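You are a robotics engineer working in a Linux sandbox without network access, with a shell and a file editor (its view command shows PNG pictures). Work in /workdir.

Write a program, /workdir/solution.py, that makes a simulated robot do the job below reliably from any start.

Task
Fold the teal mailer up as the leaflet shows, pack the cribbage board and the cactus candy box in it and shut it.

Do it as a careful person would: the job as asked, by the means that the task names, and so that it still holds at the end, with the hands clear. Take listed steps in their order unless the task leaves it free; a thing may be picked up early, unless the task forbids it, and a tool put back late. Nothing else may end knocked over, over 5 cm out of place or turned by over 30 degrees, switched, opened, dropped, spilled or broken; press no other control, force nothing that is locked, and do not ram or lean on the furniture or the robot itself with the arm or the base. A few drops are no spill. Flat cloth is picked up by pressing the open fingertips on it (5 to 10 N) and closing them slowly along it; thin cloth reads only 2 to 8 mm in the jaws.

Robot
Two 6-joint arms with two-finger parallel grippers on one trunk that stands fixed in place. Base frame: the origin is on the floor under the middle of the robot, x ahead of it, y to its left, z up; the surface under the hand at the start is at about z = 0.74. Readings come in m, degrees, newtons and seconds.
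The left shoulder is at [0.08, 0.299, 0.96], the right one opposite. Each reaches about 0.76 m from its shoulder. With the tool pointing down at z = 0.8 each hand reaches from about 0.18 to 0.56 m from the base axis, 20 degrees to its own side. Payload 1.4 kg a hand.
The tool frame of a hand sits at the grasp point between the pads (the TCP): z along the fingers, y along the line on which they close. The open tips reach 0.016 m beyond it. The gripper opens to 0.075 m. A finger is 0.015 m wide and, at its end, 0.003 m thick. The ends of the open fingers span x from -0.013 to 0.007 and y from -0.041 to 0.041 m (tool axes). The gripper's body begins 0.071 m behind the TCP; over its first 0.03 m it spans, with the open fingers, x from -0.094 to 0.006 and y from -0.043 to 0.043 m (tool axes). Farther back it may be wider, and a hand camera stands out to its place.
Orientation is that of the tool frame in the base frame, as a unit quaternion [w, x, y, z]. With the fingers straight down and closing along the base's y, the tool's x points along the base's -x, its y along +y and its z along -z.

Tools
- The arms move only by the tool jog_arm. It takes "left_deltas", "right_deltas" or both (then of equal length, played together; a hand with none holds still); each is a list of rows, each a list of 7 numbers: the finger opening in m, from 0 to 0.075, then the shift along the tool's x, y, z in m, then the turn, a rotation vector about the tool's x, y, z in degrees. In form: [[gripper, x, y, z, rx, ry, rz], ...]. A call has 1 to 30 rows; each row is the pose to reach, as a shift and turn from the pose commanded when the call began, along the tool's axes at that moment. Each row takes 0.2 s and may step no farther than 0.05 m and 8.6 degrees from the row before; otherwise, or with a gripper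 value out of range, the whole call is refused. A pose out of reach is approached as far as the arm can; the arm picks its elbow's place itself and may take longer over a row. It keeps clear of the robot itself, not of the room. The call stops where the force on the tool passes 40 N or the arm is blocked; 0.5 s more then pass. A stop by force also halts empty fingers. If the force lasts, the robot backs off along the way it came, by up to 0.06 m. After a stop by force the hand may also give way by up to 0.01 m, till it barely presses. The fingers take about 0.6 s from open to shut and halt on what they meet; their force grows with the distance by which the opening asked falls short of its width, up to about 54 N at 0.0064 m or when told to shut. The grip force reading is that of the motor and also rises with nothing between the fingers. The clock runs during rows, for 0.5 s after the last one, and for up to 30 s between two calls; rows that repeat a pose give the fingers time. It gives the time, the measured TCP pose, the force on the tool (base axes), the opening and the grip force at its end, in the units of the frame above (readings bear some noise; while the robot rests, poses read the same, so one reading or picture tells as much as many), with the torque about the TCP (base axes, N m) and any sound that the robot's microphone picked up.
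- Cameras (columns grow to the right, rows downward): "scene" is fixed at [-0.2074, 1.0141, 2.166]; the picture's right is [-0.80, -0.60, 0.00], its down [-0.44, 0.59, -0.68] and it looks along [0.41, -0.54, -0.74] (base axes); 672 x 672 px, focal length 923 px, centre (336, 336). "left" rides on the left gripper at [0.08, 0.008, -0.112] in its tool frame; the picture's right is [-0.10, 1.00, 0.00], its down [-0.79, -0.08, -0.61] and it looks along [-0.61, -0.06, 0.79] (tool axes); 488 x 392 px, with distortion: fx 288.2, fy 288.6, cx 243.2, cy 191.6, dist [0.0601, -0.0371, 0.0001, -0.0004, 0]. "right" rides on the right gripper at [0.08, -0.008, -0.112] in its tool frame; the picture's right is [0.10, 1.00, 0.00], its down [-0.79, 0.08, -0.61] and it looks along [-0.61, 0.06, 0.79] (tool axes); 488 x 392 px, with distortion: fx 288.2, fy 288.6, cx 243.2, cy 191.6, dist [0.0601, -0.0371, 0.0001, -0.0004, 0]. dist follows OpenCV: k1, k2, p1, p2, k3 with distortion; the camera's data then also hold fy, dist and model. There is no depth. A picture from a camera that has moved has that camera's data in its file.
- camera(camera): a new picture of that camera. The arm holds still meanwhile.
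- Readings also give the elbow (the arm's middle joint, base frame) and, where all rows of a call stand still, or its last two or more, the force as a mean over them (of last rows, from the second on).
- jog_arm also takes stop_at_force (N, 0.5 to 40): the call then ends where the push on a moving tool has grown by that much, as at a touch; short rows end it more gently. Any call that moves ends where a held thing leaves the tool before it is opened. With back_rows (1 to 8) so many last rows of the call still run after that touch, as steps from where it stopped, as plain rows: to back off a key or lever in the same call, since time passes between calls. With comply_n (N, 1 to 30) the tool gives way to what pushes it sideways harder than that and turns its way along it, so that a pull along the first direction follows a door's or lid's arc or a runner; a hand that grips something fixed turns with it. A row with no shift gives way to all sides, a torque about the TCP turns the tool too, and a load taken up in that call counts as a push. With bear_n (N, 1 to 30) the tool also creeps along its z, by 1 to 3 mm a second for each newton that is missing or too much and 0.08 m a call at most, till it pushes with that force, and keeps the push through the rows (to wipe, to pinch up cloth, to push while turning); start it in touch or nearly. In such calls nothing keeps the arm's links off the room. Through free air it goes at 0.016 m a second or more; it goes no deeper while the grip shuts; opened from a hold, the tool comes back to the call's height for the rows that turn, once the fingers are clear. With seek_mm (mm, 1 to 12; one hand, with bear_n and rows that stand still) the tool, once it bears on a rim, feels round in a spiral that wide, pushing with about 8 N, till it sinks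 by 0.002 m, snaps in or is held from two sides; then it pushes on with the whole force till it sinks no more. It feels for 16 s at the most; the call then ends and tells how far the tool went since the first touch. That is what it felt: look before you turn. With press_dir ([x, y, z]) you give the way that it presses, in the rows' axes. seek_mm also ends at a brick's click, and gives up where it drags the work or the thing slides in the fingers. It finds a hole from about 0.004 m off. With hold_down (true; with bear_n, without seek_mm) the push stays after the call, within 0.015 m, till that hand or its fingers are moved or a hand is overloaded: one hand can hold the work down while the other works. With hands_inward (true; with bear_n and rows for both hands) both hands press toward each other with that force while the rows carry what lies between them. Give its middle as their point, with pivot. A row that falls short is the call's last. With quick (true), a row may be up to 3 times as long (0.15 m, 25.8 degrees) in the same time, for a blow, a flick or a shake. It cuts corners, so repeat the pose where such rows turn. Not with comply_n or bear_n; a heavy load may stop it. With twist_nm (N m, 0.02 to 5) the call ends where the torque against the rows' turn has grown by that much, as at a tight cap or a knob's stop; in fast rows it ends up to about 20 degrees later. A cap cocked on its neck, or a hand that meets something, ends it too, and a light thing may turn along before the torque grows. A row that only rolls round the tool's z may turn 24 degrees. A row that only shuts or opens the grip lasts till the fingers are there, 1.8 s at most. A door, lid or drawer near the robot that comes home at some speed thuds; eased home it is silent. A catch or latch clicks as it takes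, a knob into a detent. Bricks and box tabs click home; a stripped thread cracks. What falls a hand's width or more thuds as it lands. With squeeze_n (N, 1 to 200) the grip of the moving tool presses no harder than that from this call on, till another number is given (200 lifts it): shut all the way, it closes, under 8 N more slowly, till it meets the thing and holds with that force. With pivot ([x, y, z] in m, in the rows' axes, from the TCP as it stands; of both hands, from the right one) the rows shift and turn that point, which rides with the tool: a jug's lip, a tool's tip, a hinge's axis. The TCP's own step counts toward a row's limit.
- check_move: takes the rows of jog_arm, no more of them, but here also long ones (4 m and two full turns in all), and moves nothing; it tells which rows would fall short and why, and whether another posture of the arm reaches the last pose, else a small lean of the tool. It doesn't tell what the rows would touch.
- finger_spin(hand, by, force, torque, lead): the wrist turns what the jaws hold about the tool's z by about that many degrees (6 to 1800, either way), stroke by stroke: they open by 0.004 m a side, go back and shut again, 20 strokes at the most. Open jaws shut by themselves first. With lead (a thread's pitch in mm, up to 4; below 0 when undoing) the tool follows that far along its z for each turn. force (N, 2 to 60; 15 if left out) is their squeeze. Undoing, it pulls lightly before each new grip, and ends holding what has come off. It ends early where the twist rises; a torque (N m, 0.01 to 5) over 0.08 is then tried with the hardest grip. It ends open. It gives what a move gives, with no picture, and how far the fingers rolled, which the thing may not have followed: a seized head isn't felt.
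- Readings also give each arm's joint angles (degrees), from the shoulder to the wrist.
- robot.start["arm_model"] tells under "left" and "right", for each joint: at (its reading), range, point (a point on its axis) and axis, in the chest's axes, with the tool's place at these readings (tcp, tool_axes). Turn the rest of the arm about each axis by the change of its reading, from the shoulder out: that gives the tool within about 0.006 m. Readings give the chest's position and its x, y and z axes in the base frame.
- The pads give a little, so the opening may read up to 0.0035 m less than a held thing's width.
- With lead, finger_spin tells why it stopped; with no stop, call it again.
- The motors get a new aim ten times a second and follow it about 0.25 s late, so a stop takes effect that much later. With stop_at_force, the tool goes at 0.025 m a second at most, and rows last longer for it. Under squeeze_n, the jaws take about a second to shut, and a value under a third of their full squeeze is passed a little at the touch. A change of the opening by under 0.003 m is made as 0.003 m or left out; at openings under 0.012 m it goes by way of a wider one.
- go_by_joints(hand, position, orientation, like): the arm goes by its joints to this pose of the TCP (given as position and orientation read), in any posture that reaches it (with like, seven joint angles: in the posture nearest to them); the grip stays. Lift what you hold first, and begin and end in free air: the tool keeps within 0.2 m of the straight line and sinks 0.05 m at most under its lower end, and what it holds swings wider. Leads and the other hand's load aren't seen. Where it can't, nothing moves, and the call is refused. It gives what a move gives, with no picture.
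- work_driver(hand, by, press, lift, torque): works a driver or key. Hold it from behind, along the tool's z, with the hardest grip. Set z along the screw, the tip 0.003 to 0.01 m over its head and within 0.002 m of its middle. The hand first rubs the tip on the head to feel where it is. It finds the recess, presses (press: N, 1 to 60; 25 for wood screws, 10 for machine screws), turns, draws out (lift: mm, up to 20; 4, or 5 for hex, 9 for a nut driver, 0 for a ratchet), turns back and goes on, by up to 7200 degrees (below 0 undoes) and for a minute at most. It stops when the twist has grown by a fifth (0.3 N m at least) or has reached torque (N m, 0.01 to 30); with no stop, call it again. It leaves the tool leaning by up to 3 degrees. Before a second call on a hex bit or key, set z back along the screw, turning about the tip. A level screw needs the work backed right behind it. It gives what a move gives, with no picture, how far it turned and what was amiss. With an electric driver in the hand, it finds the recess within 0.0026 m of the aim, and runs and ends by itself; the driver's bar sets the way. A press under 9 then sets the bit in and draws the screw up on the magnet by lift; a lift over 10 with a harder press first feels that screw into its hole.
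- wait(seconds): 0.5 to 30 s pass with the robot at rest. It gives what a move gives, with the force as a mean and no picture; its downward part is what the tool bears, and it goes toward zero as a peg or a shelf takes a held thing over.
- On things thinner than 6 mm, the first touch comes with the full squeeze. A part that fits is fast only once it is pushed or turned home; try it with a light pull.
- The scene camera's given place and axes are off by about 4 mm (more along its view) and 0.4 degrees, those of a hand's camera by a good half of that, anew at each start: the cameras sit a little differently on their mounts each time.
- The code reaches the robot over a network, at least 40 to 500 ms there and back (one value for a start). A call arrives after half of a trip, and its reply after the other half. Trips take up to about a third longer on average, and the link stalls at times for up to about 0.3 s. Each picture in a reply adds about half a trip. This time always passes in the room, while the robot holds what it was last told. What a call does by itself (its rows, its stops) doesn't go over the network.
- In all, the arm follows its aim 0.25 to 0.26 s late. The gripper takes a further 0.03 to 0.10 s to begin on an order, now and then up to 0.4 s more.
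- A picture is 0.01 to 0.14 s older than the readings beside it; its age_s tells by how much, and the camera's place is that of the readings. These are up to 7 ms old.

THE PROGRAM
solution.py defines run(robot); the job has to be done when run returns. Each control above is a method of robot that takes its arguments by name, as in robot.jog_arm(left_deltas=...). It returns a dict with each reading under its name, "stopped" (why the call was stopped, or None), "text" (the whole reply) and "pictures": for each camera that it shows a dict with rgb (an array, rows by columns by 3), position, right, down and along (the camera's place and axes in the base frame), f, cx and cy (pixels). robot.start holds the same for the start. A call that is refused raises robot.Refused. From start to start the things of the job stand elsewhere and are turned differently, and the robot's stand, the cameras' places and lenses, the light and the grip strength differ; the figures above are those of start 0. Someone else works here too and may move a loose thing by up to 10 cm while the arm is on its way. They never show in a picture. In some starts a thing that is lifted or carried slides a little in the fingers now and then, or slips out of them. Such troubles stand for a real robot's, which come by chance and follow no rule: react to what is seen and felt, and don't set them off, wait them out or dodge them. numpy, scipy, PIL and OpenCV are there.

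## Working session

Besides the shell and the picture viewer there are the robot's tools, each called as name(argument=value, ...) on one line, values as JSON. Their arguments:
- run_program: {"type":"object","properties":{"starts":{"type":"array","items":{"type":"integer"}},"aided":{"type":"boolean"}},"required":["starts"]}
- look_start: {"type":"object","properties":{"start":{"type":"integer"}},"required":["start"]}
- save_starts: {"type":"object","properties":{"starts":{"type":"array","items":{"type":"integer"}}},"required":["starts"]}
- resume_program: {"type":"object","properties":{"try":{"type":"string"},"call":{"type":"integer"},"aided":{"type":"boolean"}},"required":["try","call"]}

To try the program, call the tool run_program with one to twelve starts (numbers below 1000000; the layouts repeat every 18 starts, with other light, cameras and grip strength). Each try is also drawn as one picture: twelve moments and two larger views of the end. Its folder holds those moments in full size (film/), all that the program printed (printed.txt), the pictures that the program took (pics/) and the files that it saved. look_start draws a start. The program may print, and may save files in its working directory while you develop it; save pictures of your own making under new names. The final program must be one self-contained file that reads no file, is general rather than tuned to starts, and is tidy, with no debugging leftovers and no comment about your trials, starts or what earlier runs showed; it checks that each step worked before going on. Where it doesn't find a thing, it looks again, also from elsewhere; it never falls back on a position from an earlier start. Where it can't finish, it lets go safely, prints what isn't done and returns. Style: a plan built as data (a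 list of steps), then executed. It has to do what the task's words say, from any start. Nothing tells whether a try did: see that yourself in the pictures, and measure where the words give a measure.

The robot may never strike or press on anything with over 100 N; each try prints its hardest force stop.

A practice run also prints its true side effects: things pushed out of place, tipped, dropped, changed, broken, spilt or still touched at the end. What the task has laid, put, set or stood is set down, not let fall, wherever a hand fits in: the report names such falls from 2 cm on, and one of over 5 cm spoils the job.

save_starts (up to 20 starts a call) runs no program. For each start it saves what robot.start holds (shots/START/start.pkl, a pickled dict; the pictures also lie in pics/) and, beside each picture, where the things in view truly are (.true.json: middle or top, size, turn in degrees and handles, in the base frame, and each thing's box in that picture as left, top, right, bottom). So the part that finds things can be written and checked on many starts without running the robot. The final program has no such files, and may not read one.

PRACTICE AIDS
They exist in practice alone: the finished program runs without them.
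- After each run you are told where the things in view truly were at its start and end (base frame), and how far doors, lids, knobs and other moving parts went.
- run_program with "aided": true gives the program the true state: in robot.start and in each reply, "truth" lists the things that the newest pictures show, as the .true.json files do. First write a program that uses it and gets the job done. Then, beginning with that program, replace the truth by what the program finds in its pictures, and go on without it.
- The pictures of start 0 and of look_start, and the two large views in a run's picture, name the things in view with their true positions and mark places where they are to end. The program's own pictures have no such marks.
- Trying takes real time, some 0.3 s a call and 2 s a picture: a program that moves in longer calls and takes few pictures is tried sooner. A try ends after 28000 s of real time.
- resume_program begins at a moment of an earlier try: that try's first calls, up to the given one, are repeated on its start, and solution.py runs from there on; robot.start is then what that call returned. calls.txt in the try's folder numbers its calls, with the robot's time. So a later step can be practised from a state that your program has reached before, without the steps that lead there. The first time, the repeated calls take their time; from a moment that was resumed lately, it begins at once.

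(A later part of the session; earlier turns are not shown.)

View /workdir/runs/141_start211/film.png

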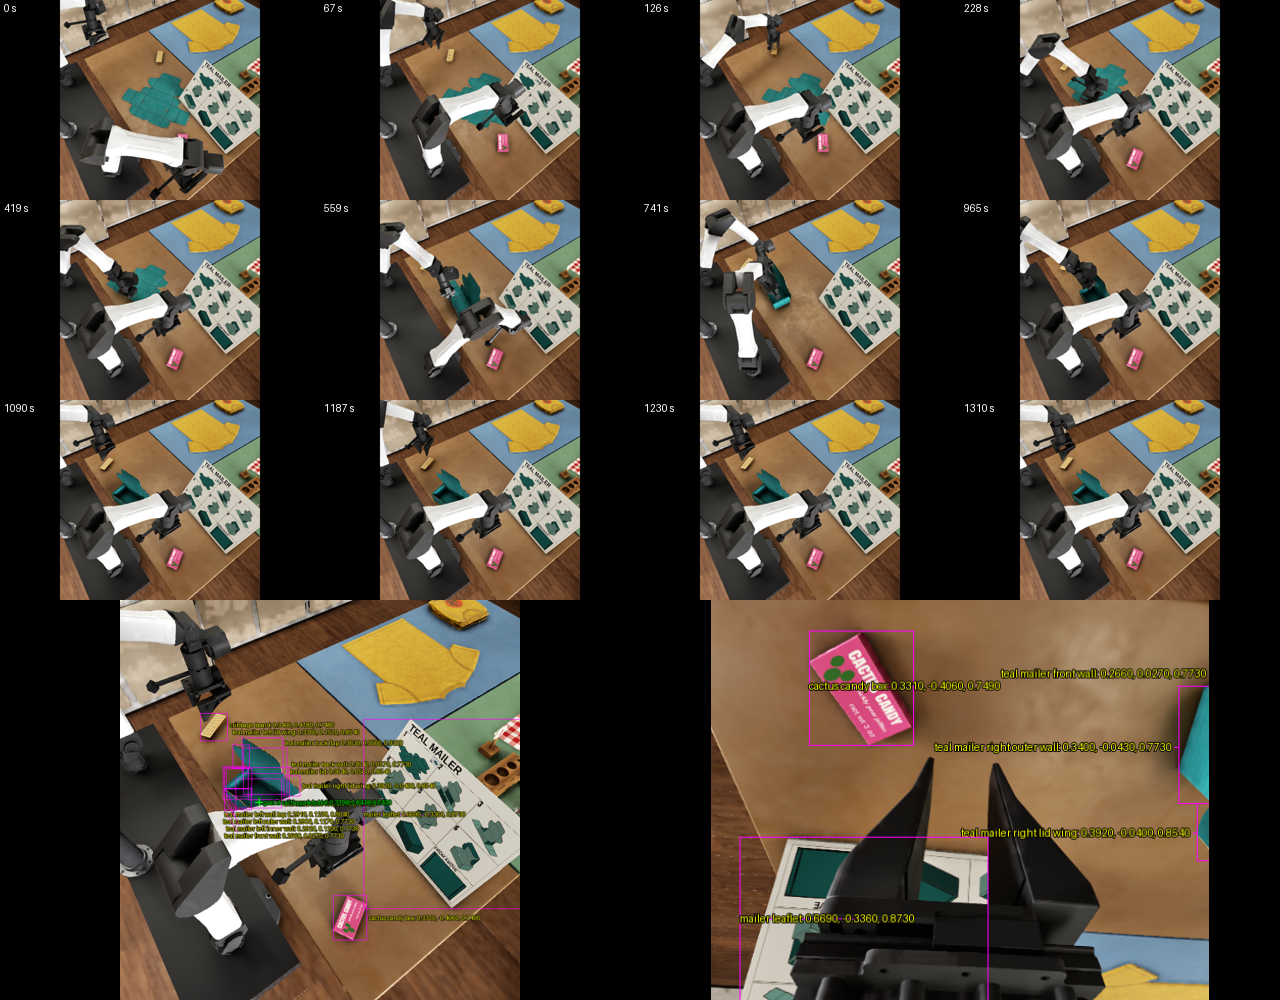

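```bash
cd /workdir; wc -l src/p*.py; cat src/p4.py
```

```text
   316 src/p1.py
   335 src/p2.py
   603 src/p3.py
  1004 src/p4.py
   121 src/p5.py
  2379 total


# --------------------------------------------------------------------------------------------------- finding the things

NO_FORCE = np.zeros(3)
ASIDE = 335


def rest(hand):
    hand.travel(rest_pose(hand), base=ROOM)


def outlooks(hand):
    """Poses from which a hand's camera sees its half of the table."""
    return [put((x, -310 * hand.side, TABLE + 190), aim(-camera * hand.side, lean))
            for x, camera, lean in ((330, 110, 0), (430, 180, -20), (290, 180, 0), (330, 250, 0), (330, 65, 0))]


def look_around(job, search, hands):
    """Takes pictures from more and more places until `search` finds in them what it seeks."""
    views = []
    for stops in zip(*map(outlooks, hands)):
        for hand, pose in zip(hands, stops):
            hand.travel(pose, base=ROOM)
        views += [job.view(hand) for hand in (*hands, None)]
        if search(views):
            return True
    return False


def survey(job):
    """Finds the mailer, the table's edges, the leaflet's stand and the items."""
    first = [job.view(hand) for hand in (None, job.left, job.right)]
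    job.find_mailer(first, anywhere=True)

    def search(views):
        if len(views) < 6 or not (job.take_in(*views) or job.find_mailer(views, anywhere=True)):
            return False
        views = first + views
        cameras = [job.estimate.camera(view) for view in views]
        job.room.measure(views, cameras)
        for view, camera in zip(views, cameras):
            view.table = job.room.table_in(view, camera)
        return all([job.find_item(item, views) for item in job.items.values()])

    if look_around(job, search, (job.left, job.right)):
        job.done.add('survey')


def seek(job, item):
    """Finds an item that is no longer where it was."""
    hands = job.hands[item.side], job.hands[-item.side]
    if not job.find_item(item, [job.view(hand) for hand in (*hands, None)]):
        if not look_around(job, lambda views: job.find_item(item, views), hands):
            raise Trouble(f'the {item.name} is not to be seen')


# ----------------------------------------------------------------------------------------------------- moving the items

UPRIGHT = (0, 0), (-8, 0), (8, 0)
SLANTED = *UPRIGHT, (0, -8), (0, 8), (0, -14), (0, 14), (-16, 0), (16, 0), (-24, 0), (24, 0), (33, 0), (42, 0)


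def toward_shoulder(job, item):
    """The level direction, in an item's frame, to the shoulder of the hand on its side."""
    return unit(apply(inv(item.pose), job.hands[item.side].arm.points[0]) * (1, 1, 0))


def best_grasp(job, item, leans):
    """The strain and the pose, in the item's frame, of the best way to take it by its width with reach to spare."""
    hand, farther, results = job.hands[item.side], shift(-25 * toward_shoulder(job, item)), []
    for heading in (0, 180):
        for along, across in leans:
            point = max(along - 20, 0), 0, 3 + abs(along) / 8 + abs(across) / 2
            pose = lying(0, 0, heading, 0) @ put(point, aim(0, along, across))
            stages = [[(hand, drawn_back(pose, back), NO_FORCE)] for back in (0, 40, 85)]
            q, miss = hand.solve(item.pose @ farther @ pose)
            stretch = shortfall([(hand.joint_margin(q) - miss) / 7])
            results.append((job.strain(item.pose, stages) + stretch + (along / 60) ** 2 + (across / 25) ** 2, pose))
    return min(results, key=lambda result: result[0])


def approach(job, item, choose):
    """Brings a hand near the pose that `choose` gives in the item's frame and makes sure that the item is there."""
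    for _ in range(4):
        hand, pose, before = job.hands[item.side], choose(), item.pose
        hand.travel(drawn_back(pose, 85), 75, before)
        if not job.find_item(item, [job.view(hand)], item.floor):
            seek(job, item)
        elif (apart(before, item.pose) < (25, 15)).all():
            return hand, pose
    raise Trouble(f'the {item.name} is not where it seemed to be')


def check_held(hand, item):
    if abs(hand.opening - item.size[1]) > 5:
        hand.load = None
        hand.go(gap=item.size[1] + 9)
        hand.go(drawn_back(hand.goal(), 70))
        seek(hand.job, item)
        raise Trouble(f'the {item.name} is not in the hand')


def pick_up(job, item, choose):
    """Takes an item; returns the hand and its pose in the item's frame."""
    hand, grasp = approach(job, item, choose)
    hand.go([drawn_back(grasp, 45), drawn_back(grasp, 25)], base=item.pose)
    hand.go(grasp, base=item.pose, speed=10, learn=False)
    hand.go(gap=item.size[1] - 10, hold=4)
    check_held(hand, item)
    hand.load = item, grasp
    hand.go(shift(35 * Z) @ grasp, base=item.pose, speed=15)
    check_held(hand, item)
    return hand, grasp


def set_down(hand, pose):
    """Lowers the item in the hand to that pose in the room and lets go."""
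    item, grasp = hand.load
    hand.go(shift(12 * Z) @ pose @ grasp, base=ROOM, speed=20)
    check_held(hand, item)
    hand.go(shift(-2 * Z) @ pose @ grasp, base=ROOM, speed=5, learn=False)
    hand.go(gap=item.size[1] + 9, hold=3)
    item.place, item.floor, hand.load = place_of(pose), pose[2, 3], None
    hand.go(drawn_back(pose @ grasp, 85), base=ROOM)


def pull_in(job, item):
    """Draws an item that lies too far off to be grasped nearer, with a fingertip on its top."""
    def choose():
        hand, inward = job.hands[item.side], toward_shoulder(job, item)
        spot = np.r_[np.clip(inward[:2] * (150, 8), (-35, -8), (35, 8)), item.size[2]]
        camera = np.degrees(np.arctan2(inward[1], inward[0]))
        aims = [aim(camera + way, *lean * inward[:2]) for lean in (30, 38, 45, 52, 57) for way in (-90, 90)]
        return min((touch(spot, each, -Z) for each in aims),
                   key=lambda pose: job.strain(item.pose, [[(hand, pose, -6 * Z)]]) + .3 * pose[2, 2])

    hand, pose = approach(job, item, choose)
    pose = item.pose @ pose
    way = unit((np.array([380, -430 * hand.side, 0]) - pose[:3, 3]) * (1, 1, 0))
    hand.contact = np.zeros(3)
    hand.go(shift(15 * Z) @ pose, 0, base=ROOM, hold=3)
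    hand.go(pose, force=-6 * Z, base=ROOM, speed=5)
    hand.go([pose, shift(150 * way) @ pose], force=3 * way - 6 * Z, base=ROOM, speed=12)
    hand.go(force=-3 * Z, base=ROOM, hold=0)
    hand.go(shift(60 * Z) @ hand.at(), force=NO_FORCE, base=ROOM)
    item.place[:2] += 150 * way[:2]
    seek(job, item)


def parking_place(job, item, hand, grasp):
    """A free place beside the room that the mailer needs, where a hand can set an item down with that grasp."""
    room, rim = job.room, block(*np.outer(item.size[:2] + (0, 40), (-.5, 0, .5)), [0])
    blank = apply(job.box, mailer_edges(job.angles))
    others = [other for other in job.items.values() if other is not item]

    def crowding(place):
        points = apply(lying(*place), rim)
        margins = [points[:, 0].min() - room.front, room.left - points[:, 1].max(), points[:, 1].min() - room.right,
                   abs(points[:, 1]).min() - ASIDE + 20, room.stand_distance(points).min() - 60,
                   cdist(points, blank).min(), *(other.distance(points).min() for other in others)]
        return shortfall(np.array(margins) / 25) + norm((place - (340, -410 * hand.side, 0)) / (400, 400, 200)) ** 2

    def cost(option):
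        place, pose = option
        stages = [[(hand, drawn_back(grasp, back), NO_FORCE)] for back in (0, 85)]
        return crowding(place) + job.strain(pose, stages) + apart(pose, item.pose)[1] / 1000

    places = sorted(block(range(300, 490, 30), -hand.side * np.arange(370, 520, 20), (0, -30, 30)), key=crowding)
    return min(((place, lying(*place + heading * Z)) for place in places[:30] for heading in (0, 180)), key=cost)[1]


def is_aside(job, item):
    if item.packed or (item.name, 'aside') in job.done:
        return True
    if abs(apply(item.pose, item.shape[0])[:, 1]).min() > ASIDE and best_grasp(job, item, UPRIGHT)[0] < .6:
        job.done.add((item.name, 'aside'))
    return (item.name, 'aside') in job.done


def put_aside(job, item):
    if best_grasp(job, item, SLANTED)[0] > .7:
        return pull_in(job, item)
    hand, grasp = pick_up(job, item, lambda: best_grasp(job, item, SLANTED)[1])
    target = parking_place(job, item, hand, grasp)
    hand.travel(shift(35 * Z) @ grasp, base=target)
    set_down(hand, target)
    if not job.find_item(item, [job.view(hand)]):
        seek(job, item)


def pack(job, item):
    """Lays an item in the middle of the mailer, on what is in it already."""
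    hand = job.hands[item.side]
    release(job, [[(hand, put((0, 0, z), hand.aim(180, 0, -9)), NO_FORCE)] for z in (10, 90)])
    if best_grasp(job, item, UPRIGHT)[0] > 1:
        return put_aside(job, item)
    floor = CARD + sum(other.size[2] for other in job.items.values() if other.packed)
    hand, grasp = pick_up(job, item, lambda: best_grasp(job, item, UPRIGHT)[1])
    tilt = frame(turn(X, 9), (0, 3, floor + item.size[1] / 2 * np.sin(rad(9))))
    inside = min((tilt @ lying(0, 0, heading, 0) for heading in (0, 180)),
                 key=lambda pose: -hand.side * (pose @ grasp)[0, 0])
    hand.travel(shift((hand.side * 205, -35, 35 - floor)) @ inside @ grasp)
    hand.go([shift((hand.side * x, -35, z - floor)) @ inside @ grasp for x, z in ((195, 85), (160, 100))])
    check_held(hand, item)
    hand.look()
    hand.go(shift((0, -13, 90 - floor)) @ inside @ grasp)
    set_down(hand, job.box @ inside)
    job.estimate.move_box(4, 2)
    view = job.view(hand)
    job.take_in(view)
    hand.go(shift((hand.side * 150, -35, 20)) @ hand.goal())
    rest(hand)
    if not job.find_item(item, [view], TABLE + floor):
        seek(job, item)


# ---------------------------------------------------------------------------------------------------- sliding the blank

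def sliding_way(job, goal):
    """Places through which the mailer can slide to `goal` without meeting the stand or the items."""
    start, edges, stride = place_of(job.box), mailer_edges(job.angles), (15, 15, 5)
    loose = [item for item in job.items.values() if not item.packed]
    goal = np.r_[goal[:2], start[2] + wrap(goal[2] - start[2])]

    def way(via):
        there, on = (np.linspace(a, b, 2 + int((abs(b - a) / stride).max())) for a, b in ((start, via), (via, goal)))
        return np.r_[there, on[1:]]

    def cost(places):
        points = np.array([apply(lying(*place), edges) for place in places])
        gaps = [job.room.stand_distance(points) - 20, *(item.distance(points) for item in loose)]
        astray = places[:, 0] - np.clip(places[:, 0], min(start[0], goal[0]) - 20, max(start[0], 460))
        crowding = sum(shortfall(1 + (gap.min(1) - min(gap[-1].min(), 20)) / 20) for gap in gaps)
        return norm(np.diff(places, axis=0) / stride, axis=1).sum() + 20 * crowding + astray @ astray / 200

    detours = job.random.normal(0, (50, 50, abs(goal[2] - start[2]) / 2), (80, 3)) * np.linspace(0, 1.5, 80)[:, None]
    return min(map(way, (start + goal) / 2 + detours), key=cost)


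def sliding_lean(hand, points):
    """A hand that slides the blank leans toward its shoulder, the more the farther it reaches."""
    inward = (hand.arm.points[0] - points)[..., :2]
    return unit(inward) * np.clip((norm(inward, axis=-1, keepdims=True) - 420) / 4, 0, 30)


def sliding_spots(job, way):
    """The spots of the blank on which the two hands can press for most of the way, and that part of the way."""
    grid = block(range(-195, 200, 26), range(-39, 260, 26), [CARD])
    spots = grid[np.min([outside(panel, grid) for name, panel in PANELS.items() if 'front' not in name], 0) < -12]
    tracks = np.array([apply(lying(*place), spots) for place in way])
    free = (tracks[..., 0] > job.room.front + 25) & (job.room.stand_distance(tracks) > 110)
    reaches = [norm((tracks - hand.arm.points[0])[..., :2], axis=2) for hand in (job.left, job.right)]
    nearest = [282 + job.room.berth - 2.8 * sliding_lean(hand, tracks)[..., 0] for hand in (job.left, job.right)]
    left, right = (free & (reach > 220) & (reach < 540) & (tracks[..., 0] > x) for reach, x in zip(reaches, nearest))
    fits = left[:, :, None] & right[:, None] & (tracks[:, :, None, 1] - tracks[:, None, :, 1] > 190)
    counts = np.cumprod(fits, 0).sum(0)
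    balance = np.minimum(cdist(spots, spots), 280) - norm(spots[:, None] + spots - 80 * Y, axis=2) / 2
    stretch = np.add.outer(*(np.maximum(reach[0] - 420, 0) for reach in reaches))
    pair = np.unravel_index((counts + (balance - stretch) / 300).argmax(), counts.shape)
    if counts[pair] < 2:
        raise Trouble('the blank is out of reach')
    return dict(zip((job.left, job.right), spots[list(pair)])), way[:counts[pair]]


def slide_blank(job):
    """Slides the blank with two fingertips toward the place where its front wall is lifted."""
    spots, way = sliding_spots(job, sliding_way(job, pinch_place(job)))

    def at(hand, place, height=0):
        point = apply(lying(*place), spots[hand] + height * Z)
        return put(point, aim(180 + 10 * hand.side, *sliding_lean(hand, point)))

    def pushes(hand):
        steps = np.diff([at(hand, place)[:3, 3] for place in way], axis=0)
        return np.r_[steps[:1], steps] / np.maximum(norm(np.r_[steps[:1], steps], axis=1), 3)[:, None] * 3.6 - 6 * Z

    for hand in spots:
        if hand.gap:
            rest(hand)
    for hand in spots:
        hand.contact = np.zeros(3)
        hand.travel(at(hand, way[0], 50), 0, ROOM)
    for hand in spots:
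        hand.look(needed=True)
    way = way + np.outer(np.linspace(1, 0, len(way)), (place_of(job.box) - way[0] + 180) % 360 - 180)
    job.send(*(hand.plan(at(hand, way[0], 5), base=ROOM) for hand in spots))
    job.send(*(hand.plan(at(hand, way[0]), force=-6 * Z, base=ROOM, speed=5) for hand in spots))
    spots = {hand: np.r_[hand.point()[:2], CARD] for hand in spots}
    job.send(*(hand.plan([at(hand, place) for place in way], force=pushes(hand), base=ROOM, rows=2) for hand in spots))
    job.send(*(hand.plan(hand.at(), force=-6 * Z, base=ROOM, hold=0) for hand in spots))
    was, now = (np.array(points)[:, :2] @ (1, 1j) for points in
                (list(spots.values()), [hand.at()[:3, 3] for hand in spots]))
    spin = unit(np.diff(now) / np.diff(was))[0]
    middle = now.mean() - spin * was.mean()
    job.estimate.move_box(10, 4, (middle.real, middle.imag, np.angle(spin, deg=True)))
    job.send(*(hand.plan(shift(70 * Z) @ hand.at(), force=NO_FORCE, base=ROOM) for hand in spots))
    job.inspect((job.left, job.right, None), {})


# --------------------------------------------------------------------------------------------------- holding the mailer

class Grip(namedtuple('Grip', 'crease x height lean camera')):
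    """A way to hold the mailer, by a wall or its ear, with the fingers on its faces."""

    def at(self, angle):
        """The hand's pose when the wall stands at that angle."""
        way = 1 if self.crease == 'back' else -1
< truncated lines 316-663 >
...way = job.hands[side], 1 if wall == 'back' else -1
    name = f'{hand.name} {wall} ear'
    aims = {'front': ((340, -10, -28), (320, -26, -10), (312, -36, -2)),
            'back': ((250, -54, 3), (280, -52, -7), (339, -26, -24))}[wall]
    usual = {'right back ear': (350, -40, -98), 'right front ear': (360, -30, -78),
             'left back ear': (380, 50, -92), 'left front ear': (380, 50, -100)}[name]

    def key(angle):
        force = np.interp(angle, (0, 25, 50, 85), (0, 3, 3, 1.5))
        return pushing({**job.angles, name: angle}, name, side * 122, way * (HALF_WIDTH + 22),
                       hand.aim(*between(angle, (-10, 65, 148), aims)), force)

    fold_in(hand, name, key, holding(side), usual, 148, 6)


def fold_wing(job, side):
    hand = job.hands[side]
    name, aims = f'{hand.name} wing', ((226, -35, -7), (264, -39, -15), (268, -42, -36))

    def key(angle):
        lid = np.interp(angle, (-5, 20, 45, 75, 110, 142), (0, 13, 21, 19, 6, -2))
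        return pushing({'back': 90, 'lid': lid, name: angle}, name, side * 119, RIM + 58,
                       hand.aim(*between(angle, (-20, 60, 150), aims)), np.interp(angle, (0, 40, 140), (0, 2.5, 3)))

    usual = (335, -85, -64) if side > 0 else (325, 79, -114)
    fold_in(hand, name, key, wall_grip(-side, 40, 40, 35), usual, 150, 8)


# ------------------------------------------------------------------------------------------------------- the side walls

def side_angles(hand, outer, top, inner):
    return {f'{hand.name} outer': outer, f'{hand.name} top': top, f'{hand.name} inner': inner}


def side_states(hand):
    """How a side flap can be after it has been rolled: with its tab in the slot, sprung back, or fallen."""
    return [side_angles(hand, *state) for state in
            (((90, 3), (75, 10), (105, 10)), ((52, 10), (50, 10), (62, 12)), ((20, 12), (3, 5), (3, 5)))]


def expect_side(hand, *beliefs):
    for crease, belief in side_angles(hand, *beliefs).items():
        hand.job.estimate.expect(crease, *belief)


def look_at_side(hand, *beliefs):
    expect_side(hand, *beliefs)
    hand.job.estimate.move_box(5, 3)
    hand.look()


def under_side(hand, x, z):
    return touch((hand.side * x, 4, z), hand.aim(270, -52, 0), -Z)


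def lifting_side(hand, outer, bow):
    t = np.clip((outer - 30) / 60, 0, 1)
    return lifting(side_angles(hand, outer, bow, bow), f'{hand.name} inner', (hand.side * 219.5, 4 - 15 * t),
                   -hand.side * X, 25, hand.aim(270, 17 * t - 52, -28 * t), .8)


def rolling_side(hand, angle, lean):
    """The pose and the force of the inner finger on the inner wall, when that is bent by an angle in all."""
    angles, wall = side_angles(hand, 90, angle / 2, angle / 2), f'{hand.name} inner'
    pose = put(on_panel(angles, wall, hand.side * 195, -11, -1.5), hand.aim(270, -lean, -32), hand.side * 26.5 * Y)
    return pose, 1.5 * panel_frame(angles, wall)[:3, 2]


def astride(hand, x, z, lean, gap):
    """The pose with the outer fingertip at x and z, and the other one toward the middle of the mailer."""
    point = hand.side * x, -3 - .4 * max(z - 20, 0), z
    return put(point, hand.aim(270, -lean, -32), -hand.side * gap / 2 * Y)


def lean_back_wall(holder, angle):
    """A back wall that is still loose leans back for a while, so that the flap and the hand pass the lid's wing."""
    if holder.grip.crease == 'back':
        holder.go(bent(holder, angle), rate=3)
        holder.bend = angle
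        holder.job.estimate.expect('back', angle - 2, 3)


def raise_flat_side(hand):
    """The other hand tips the mailer, so that a fingertip gets under the side flap and sweeps it up and over."""
    job, holder = hand.job, hand.other
    hand.travel(under_side(hand, 250, 60), 0)
    hand.look(needed=True)
    held = holder.goal()
    job.send(holder.plan(tilted(held, -7 * hand.side), force=NO_FORCE, rate=3), hand.plan(under_side(hand, 238, 20)))
    hand.go([under_side(hand, 235, 4), under_side(hand, 197, 4)], speed=15)
    holder.go(held, force=-5 * Z, rate=3)
    lean_back_wall(holder, 84)
    expect_side(hand, *[(45, 30)] * 3)
    follow(hand, [lifting_side(hand, outer, min(outer / 5, 11)) for outer in range(15, 91, 15)], speed=15)
    states = [side_angles(hand, (outer, 6), (8, 8), (8, 8)) for outer in (90, 5)]
    if job.likeliest([job.view(hand)], states).angles[f'{hand.name} outer'] < 45:
        raise Trouble('the finger has missed the side flap')
    look_at_side(hand, (90, 5), (10, 8), (10, 8))
    hand.contact = hand.side * 26.5 * Y
    hand.go(rolling_side(hand, 30, 35)[0], [50], speed=4, hold=2)
    follow(hand, [rolling_side(hand, *key) for key in ((50, 35), (70, 33), (90, 25))], speed=10)


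def raise_bent_side(hand):
    """The outer finger pushes a side flap that has sprung back upright again."""
    start = astride(hand, 102 + 36 / np.tan(rad(hand.job.angles[f'{hand.name} outer'])), 36, 35, 65)
    lean_back_wall(hand.other, 84)
    hand.travel(drawn_back(start, 70), 65)
    hand.look(needed=True)
    expect_side(hand, *[(60, 30)] * 3)
    hand.go([drawn_back(start, 50), start, astride(hand, 90.5, 40, 35, 65)], speed=10)


def hold_for_side(hand):
    """Till one side is locked, the other hand has to keep the back wall upright, or its ear would be in the way."""
    keys = [(under_side(hand, 238, 4), NO_FORCE), lifting_side(hand, 45, 9), lifting_side(hand, 90, 11),
            rolling_side(hand, 70, 33), (astride(hand, 84.5, 12, 0, 0), NO_FORCE),
            (shift(-25 * Y) @ astride(hand, 90.5, 40, 15, 50), NO_FORCE)]
    grip, usual = (ear_grip(-1), (380, 50, -88)) if hand.side > 0 else (holding(hand.side), (380, 30, -95))
    station(hand.other, grip, usual, keys, [(hand.side * 197, 4), (hand.side * HALF_LENGTH, -20)])
    hand.contact = np.zeros(3)


def rock_side(hand):
    """Rocks the double wall between jaws that are just as wide as it is thick, so that its tab finds the slot."""
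    for _ in range(4):
        hand.go([astride(hand, 90.5, 20, 0, 13)], [13], speed=3, hold=3)
        hand.go(gap=9.5, hold=5)
        hand.go([astride(hand, 84.5, z, lean, 0) for z, lean in ((20, -4), (14, 4), (6, 0))],
                force=np.outer((0, 4, 10), -Z), speed=3, rate=2, hold=3)
        hand.go(force=NO_FORCE, learn=False)
        if 9.1 < hand.opening < 10.2:
            break
    hand.go(gap=26, hold=2)
    hand.go([shift(75 * Z) @ hand.goal(), shift(75 * Z) @ drawn_back(hand.goal(), 40)])
    hand.job.done.add(('tab seated', hand.side))
    inspect_side(hand)
    rest(hand)


def roll_side(job, side):
    """Rolls a side flap over the ears between the fingers."""
    hand = job.hands[side]
    hold_for_side(hand)
    (raise_flat_side if job.angles[f'{hand.name} outer'] < 30 else raise_bent_side)(hand)
    hand.contact = side * 26.5 * Y
    look_at_side(hand, (90, 5), (60, 20), (35, 20))
    for z, lean in ((40, 15), (28, 6), (20, 0)):
        hand.go(astride(hand, 90.5, z, lean, 50), [50], -1.5 * Z, speed=10)
    lean_back_wall(hand.other, 92)
    hand.contact, job.sounds = np.zeros(3), ''
    hand.go([astride(hand, 90.5, 20, 0, gap) for gap in (42, 34)], (42, 34), NO_FORCE, speed=3, hold=3)
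    look_at_side(hand, (90, 5), (85, 10), (68, 10))
    hand.go([astride(hand, 90.5, 20, 0, gap) for gap in (26, 18)], (26, 18), speed=3, hold=3)
    rock_side(hand)


def seat_tab(job, side):
    """Takes a rolled side wall whose tab stands beside the slot between the fingers again."""
    hand = job.hands[side]
    hold_for_side(hand)
    hand.travel(astride(hand, 84.5, 95, 0, 0), 28)
    hand.look(needed=True)
    hand.go(astride(hand, 84.5, 20, 0, 0), speed=12)
    hand.go(gap=18, hold=3)
    rock_side(hand)


def press_tab(job, side):
    """Presses on the top of a side wall whose tab is in its slot, so that the tab clicks and goes right home."""
    hand = job.hands[side]

    def over(z):
        return put((side * 80, 0, z), hand.aim(180, 0, -20))

    hand.contact = np.zeros(3)
    if side < 0:
        release(job, [[(hand, over(z), -16 * Z)] for z in (68, 110)])
    hand.travel(over(105), 0)
    inspect_side(hand)
    for force in 16, 19:
        if is_rolled(job, side):
            hand.go(over(80))
            hand.go(over(68), speed=6, hold=0, learn=False)
            hand.go(force=-force * Z, hold=3)
            hand.go(over(110), force=NO_FORCE)
            inspect_side(hand)
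    if is_locked(job, side):
        job.done.add(('tab pressed', side))
    else:
        job.done.discard(('tab seated', side))
    rest(hand)


def inspect_side(hand):
    """Notes the click of a tab, and looks at how the side wall stands."""
    job = hand.job
    if 'click' in job.sounds:
        job.sounds, ears = '', {f'{hand.name} {wall} ear': 90 for wall in ('front', 'back')}
        for crease, angle in {**side_angles(hand, 90, 88, 91), **ears, 'front': 89, 'back': 89}.items():
            job.estimate.fix(crease, angle)
    if is_locked(job, hand.side):
        hand.look()
    else:
        job.inspect((hand, hand.other, None), *side_states(hand))


def is_locked(job, side):
    return f'{job.hands[side].name} top' in job.estimate.fixed


def is_seated(job, side):
    return is_locked(job, side) or ('tab seated', side) in job.done


def is_pressed(job, side):
    return ('tab pressed', side) in job.done


def is_rolled(job, side):
    outer, top, inner = (job.angles[crease] for crease in side_angles(job.hands[side], 0, 0, 0))
    return is_locked(job, side) or outer > 78 and top + inner > 145


# -------------------------------------------------------------------------------------------------------------- the lid

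LID_PLACE = 372, 50, -92


def lid_frame(lid):
    return panel_frame({'back': 90, 'lid': lid}, 'lid')


def flap_point(lid, flap, *point):
    return on_panel({'back': 90, 'lid': lid, 'flap': flap}, 'flap', *point)


def lid_aim(roll, lean):
    return turn(X, roll) @ aim(180, -lean)


def bearing(force, slant):
    """A force downward, slanted toward the back."""
    return -force * turn(X, slant) @ Z


def on_flap(lid, flap, roll):
    return put(flap_point(lid, flap, -30, 247, CARD / 2), lid_aim(roll, 12))


def fork(lid, flap, roll, gap, off=0):
    """The pose with the near fingertip on the tuck flap."""
    return put(flap_point(lid, flap, -10, 249, -off), lid_aim(roll, 10), (0, -gap / 2, 1.2))


def lid_stages(job):
    poses = on_flap(0, 0, 18), on_flap(8, 70, 78), fork(0, 65, 6, 70, 30), fork(12, 134, -11, 28), fork(70, 134, 47, 28)
    return [[(job.left, pose, -3 * Z)] for pose in poses]


def crease_flap(job):
    """Takes the tuck flap by its faces and rolls it forward, bearing down so that the mailer stays."""
    hand = job.left
    release(job, lid_stages(job), LID_PLACE)
    lid, flap = job.angles['lid'], job.angles['flap']
    hand.contact = np.zeros(3)
    hand.travel(drawn_back(on_flap(lid, flap, lid + flap + 18), 45), 45)
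    hand.look(needed=True)
    hand.go(on_flap(lid, flap, lid + flap + 7))
    hand.go(gap=0, hold=3)
    if not 1 < hand.opening < 4.5:
        raise Trouble('the hand has missed the tuck flap')
    job.estimate.expect('flap', 40, 25)
    hand.go([on_flap(lid, flap, lid + flap) for lid, flap in ((5, 12), (7, 28), (8, 48), (8, 70))],
            force=bearing(3, 10), speed=12, rate=4)
    job.wait(8)
    hand.go([on_flap(4, 52, 56), on_flap(0, 36, 36)], force=NO_FORCE, speed=12, rate=4)

    def far_finger(lid, flap, roll, off=0):
        return put(flap_point(lid, flap, -25, 248, -off), lid_aim(roll, 12), (0, 22, 1.5))

    hand.contact = 22 * Y
    hand.go(gap=26, hold=2)
    hand.go(far_finger(0, 36, 36, 4), [44], speed=6, hold=2)
    hand.go(far_finger(0, 36, 10, 1), rate=4)
    follow(hand, [(far_finger(*key[:3]), bearing(*key[3:])) for key in (
        (11, 42, 8, 3, 5), (18, 52, 10, 4.5, 20), (21, 65, 15, 5, 27), (22, 80, 22, 5.3, 26), (20, 95, 20, 5.5, 24),
        (18, 108, 16, 5.8, 24))], speed=6)
    job.wait(8)
    hand.go([far_finger(12, 80, 14), far_finger(5, 60, 12, 8), far_finger(5, 60, 12, 35)], force=NO_FORCE, speed=12)
    job.estimate.move_box(3, 1.5)
    job.estimate.expect('lid', 3, 4)
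    job.inspect((hand, job.right, None), *outcomes('flap', 64, 8, [40, 15]))


def lid_under_finger(hand):
    """The lid's angle, and the distance from its hinge, where the far fingertip touches it."""
    _, y, z = hand.point(hand.opening / 2 * Y) - (0, HALF_WIDTH, WALL + CARD / 2)
    return np.degrees(np.arctan2(-y, z)) + 1.5, np.hypot(y, z)


def fold_flap_under(hand):
    """The near finger pushes the tuck flap down; then the jaws fold it against the lid."""
    job = hand.job
    hand.contact = -20 * Y
    hand.travel(shift(30 * Z) @ fork(job.angles['lid'], job.angles['flap'], 6, 70, 3), 70)
    hand.look(needed=True)
    lid, flap = min(job.angles['lid'], 55), job.angles['flap']
    hand.go([fork(lid, flap, 6, 70, 10), fork(lid, flap, 6, 70, 3)], speed=8)
    job.estimate.expect('lid', 45, 40)
    job.estimate.expect('flap', 90, 30)
    lid = max(lid, 12)
    for keys in (((max(flap, 88), 18, 66, 3, 12), (max(flap, 106), 14, 60, 3.6, 20)),
                 ((110, 8, 47, 3.6, 20), (112, 4, 37, 3.5, 20)),
                 ((120, 0, 34, 3, 15), (127, 0, 31, 2.5, 8), (134, 0, 28, 2, 0))):
        follow(hand, [(fork(lid, flap, lid / 2 - 17 + roll, gap), bearing(*force)) for flap, roll, gap, *force in keys],
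               [key[2] for key in keys], speed=4, rate=3, hold=3)


def shut_lid(job):
    """Folds the tuck flap under between the fingers, swings it in behind the front wall and presses the lid down."""
    hand = job.left
    release(job, lid_stages(job), LID_PLACE)
    fold_flap_under(hand)
    lid = lid_under_finger(hand)[0]
    held = inv(job.box @ lid_frame(lid)) @ hand.at()
    hand.contact = 14 * Y
    while lid < 85 and (short := 69 - lid_under_finger(hand)[0]) > 2:
        before, lid = lid, lid + min(short, 45)
        hand.go([lid_frame(angle) @ held for angle in np.linspace(before, lid, 4)[1:]], force=bearing(3, 18), speed=8)
    spot = apply(hand.goal(), (0, 14, 1.5))
    hand.contact = 30 * Y
    hand.go([put(spot, lid_aim(roll, 10), (0, gap / 2, 1.5)) for roll, gap in ((32, 34), (16, 48), (2, 70))],
            [34, 48, 70], bearing(3, -5), speed=4, rate=3, hold=2)
    job.estimate.move_box(5, 2)
    job.estimate.expect('lid', 67, 7)
    job.estimate.expect('flap', 105, 7)
    hand.look()
    radius = max(lid_under_finger(hand)[1], 58)
    hand.go([put(apply(lid_frame(lid), (-10, RIM + radius, 0)), lid_aim(0, 10), (0, 35, 1.5)) for lid in (80, 89)],
            force=-4 * Z, speed=6)
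    hand.go(force=-12 * Z, hold=3)
    job.wait(3)
    hand.go(shift(80 * Z) @ hand.goal(), force=NO_FORCE, speed=10)
    hand.travel(viewpoint((0, -10, 45), aim(180, -20), 290))
    job.estimate.move_box(4, 2)
    job.inspect((hand, job.right, None), {'back': (91, 1), 'lid': (90, 3), 'flap': (88, 3)},
                {'lid': (62, 10), 'flap': (105, 10)}, *({'lid': (lid, 10), 'flap': (80, 15)} for lid in (10, 40)))
    rest(hand)
```

```bash
cd /workdir; cat src/p5.py; cat runs/141_start208/printed.txt | head -120
```

```text
# ------------------------------------------------------------------------------------------------------------- the plan

Step = namedtuple('Step', 'name action test tries', defaults=[5])


def stands(crease, angle, slack=0):
    """The test that a crease has got to an angle and has since not sunk below it by more than `slack`."""
    def test(job):
        if job.angles[crease] >= angle:
            job.done.add((crease, angle))
        return (crease, angle) in job.done and job.angles[crease] >= angle - slack

    return test


def item_step(words, name, action, test):
    return Step(words.format(name), lambda job: action(job, job.items[name]), lambda job: test(job, job.items[name]), 8)


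def side_step(words, side, action, test):
    return Step(words, lambda job: action(job, side), lambda job: test(job, side), 6)


def side_steps(side, name):
    def ear(wall):
        folded = stands(f'{name} {wall} ear', 76, 8)
        return Step(f'fold the {name} {wall} ear in', lambda job: fold_ear(job, side, wall),
                    lambda job: is_rolled(job, side) or folded(job))

    return [ear('back'), ear('front'), side_step(f'roll the {name} side wall over', side, roll_side, is_rolled),
            side_step(f'work the {name} tab into its slot', side, seat_tab, is_seated),
            side_step(f'press the {name} tab home', side, press_tab, is_pressed)]


ITEMS = 'cribbage board', 'candy box'
PLAN = [
    Step('find the mailer and the items', survey, lambda job: 'survey' in job.done, 2),
    *(item_step('put the {} aside', name, put_aside, is_aside) for name in ITEMS),
    Step('slide the blank into place', slide_blank, is_in_place, 16),
    Step('lift the front wall', pinch_front_wall, stands('front', 40), 30),
    Step('raise the front wall', raise_front_wall, stands('front', 52)),
    Step('make the front wall stay up', set_front_wall, stands('front', 72, 14)),
    Step('raise the back wall', raise_back_wall, stands('back', 38)),
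    Step('make the back wall stay up', set_back_wall, stands('back', 70, 14)),
    *side_steps(1, 'right'),
    *side_steps(-1, 'left'),
    *(item_step('pack the {}', name, pack, lambda job, item: item.packed) for name in ITEMS),
    Step("fold the lid's left wing in", lambda job: fold_wing(job, -1), stands('left wing', 80)),
    Step("fold the lid's right wing in", lambda job: fold_wing(job, 1), stands('right wing', 80)),
    Step('bend the tuck flap', crease_flap, stands('flap', 45)),
    Step('shut the lid', shut_lid, stands('lid', 84)),
]


def put_back(hand):
    """Takes the item in a hand back to where it lay, unless it has not left that place."""
    item, grasp = hand.load
    if apart(hand.at(), item.pose @ grasp)[0] > 15:
        check_held(hand, item)
        hand.travel(shift(35 * Z) @ grasp, base=item.pose)
        set_down(hand, item.pose)
    hand.load = None


def clear_hands(job):
    """Sets down what the hands hold, lets go of the mailer and takes the hands away."""
    for hand in sorted(job.hands.values(), key=lambda hand: bool(hand.grip)):
        hand.go(hand.at(), force=NO_FORCE, torque=NO_FORCE, base=ROOM, learn=False)
        if hand.load:
            put_back(hand)
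        if hand.grip:
            let_go(hand)
        elif hand.at()[2, 3] < TABLE + 150:
            hand.go(gap=max(hand.gap, min(hand.opening + 25, 75) * (hand.opening > 1)), hold=2)
            hand.go(drawn_back(hand.goal(), 70), speed=15)
    for hand in job.hands.values():
        rest(hand)


def recover(job):
    """Clears the hands and finds out how the mailer is now."""
    clear_hands(job)
    job.estimate.move_box(10, 5)
    unsure = [crease for crease in CREASES if crease in job.estimate.unsure and crease not in job.estimate.fixed]
    job.inspect((job.left, job.right, None),
                *({crease: (later if k else first, 14) for k, crease in enumerate(unsure)}
                  for first in (0, 30, 60, 90) for later in (0, 45, 90)[:len(unsure) + 1]))


def work(job):
    """Always does the first step whose result is missing. Returns the steps that are left when one keeps failing."""
    tries = dict.fromkeys(PLAN, 0)
    while step := next((step for step in PLAN if not step.test(job)), None):
        if tries[step] == step.tries:
            break
        tries[step] += 1
        print(step.name)
        job.estimate.unsure = ()
        try:
            step.action(job)
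        except Trouble as trouble:
            print(f'  {trouble}')
            attempt(recover, job)
    return PLAN[PLAN.index(step):] if step else []


def attempt(action, job):
    for _ in range(3):
        try:
            return action(job)
        except Trouble as trouble:
            print(f'  {trouble}')


def run(robot):
    job = Job(robot)
    left = work(job)
    attempt(clear_hands, job)
    print('not done: ' + '; '.join(step.name for step in left) if left else 'the mailer is packed and shut')
find the mailer and the items
put the cribbage board aside
put the candy box aside
slide the blank into place
slide the blank into place
slide the blank into place
lift the front wall
lift the front wall
lift the front wall
lift the front wall
  a move was stopped: stopped in row 2 (left hand): the force on the tool passed its limit at 40 N (the readings are from after the stop); the commanded pose is now the measured one
lift the front wall
raise the front wall
  a move was stopped: stopped in row 2 (left hand): the force on the tool passed its limit at 40 N (the readings are from after the stop); the commanded pose is now the measured one
raise the front wall
make the front wall stay up
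raise the back wall
make the back wall stay up
fold the right back ear in
fold the right back ear in
fold the right front ear in
roll the right side wall over
roll the right side wall over
roll the right side wall over
roll the right side wall over
press the right tab home
roll the right side wall over
press the right tab home
roll the right side wall over
not done: roll the right side wall over; work the right tab into its slot; press the right tab home; fold the left back ear in; fold the left front ear in; roll the left side wall over; work the left tab into its slot; press the left tab home; pack the cribbage board; pack the candy box; fold the lid's left wing in; fold the lid's right wing in; bend the tuck flap; shut the lid
```

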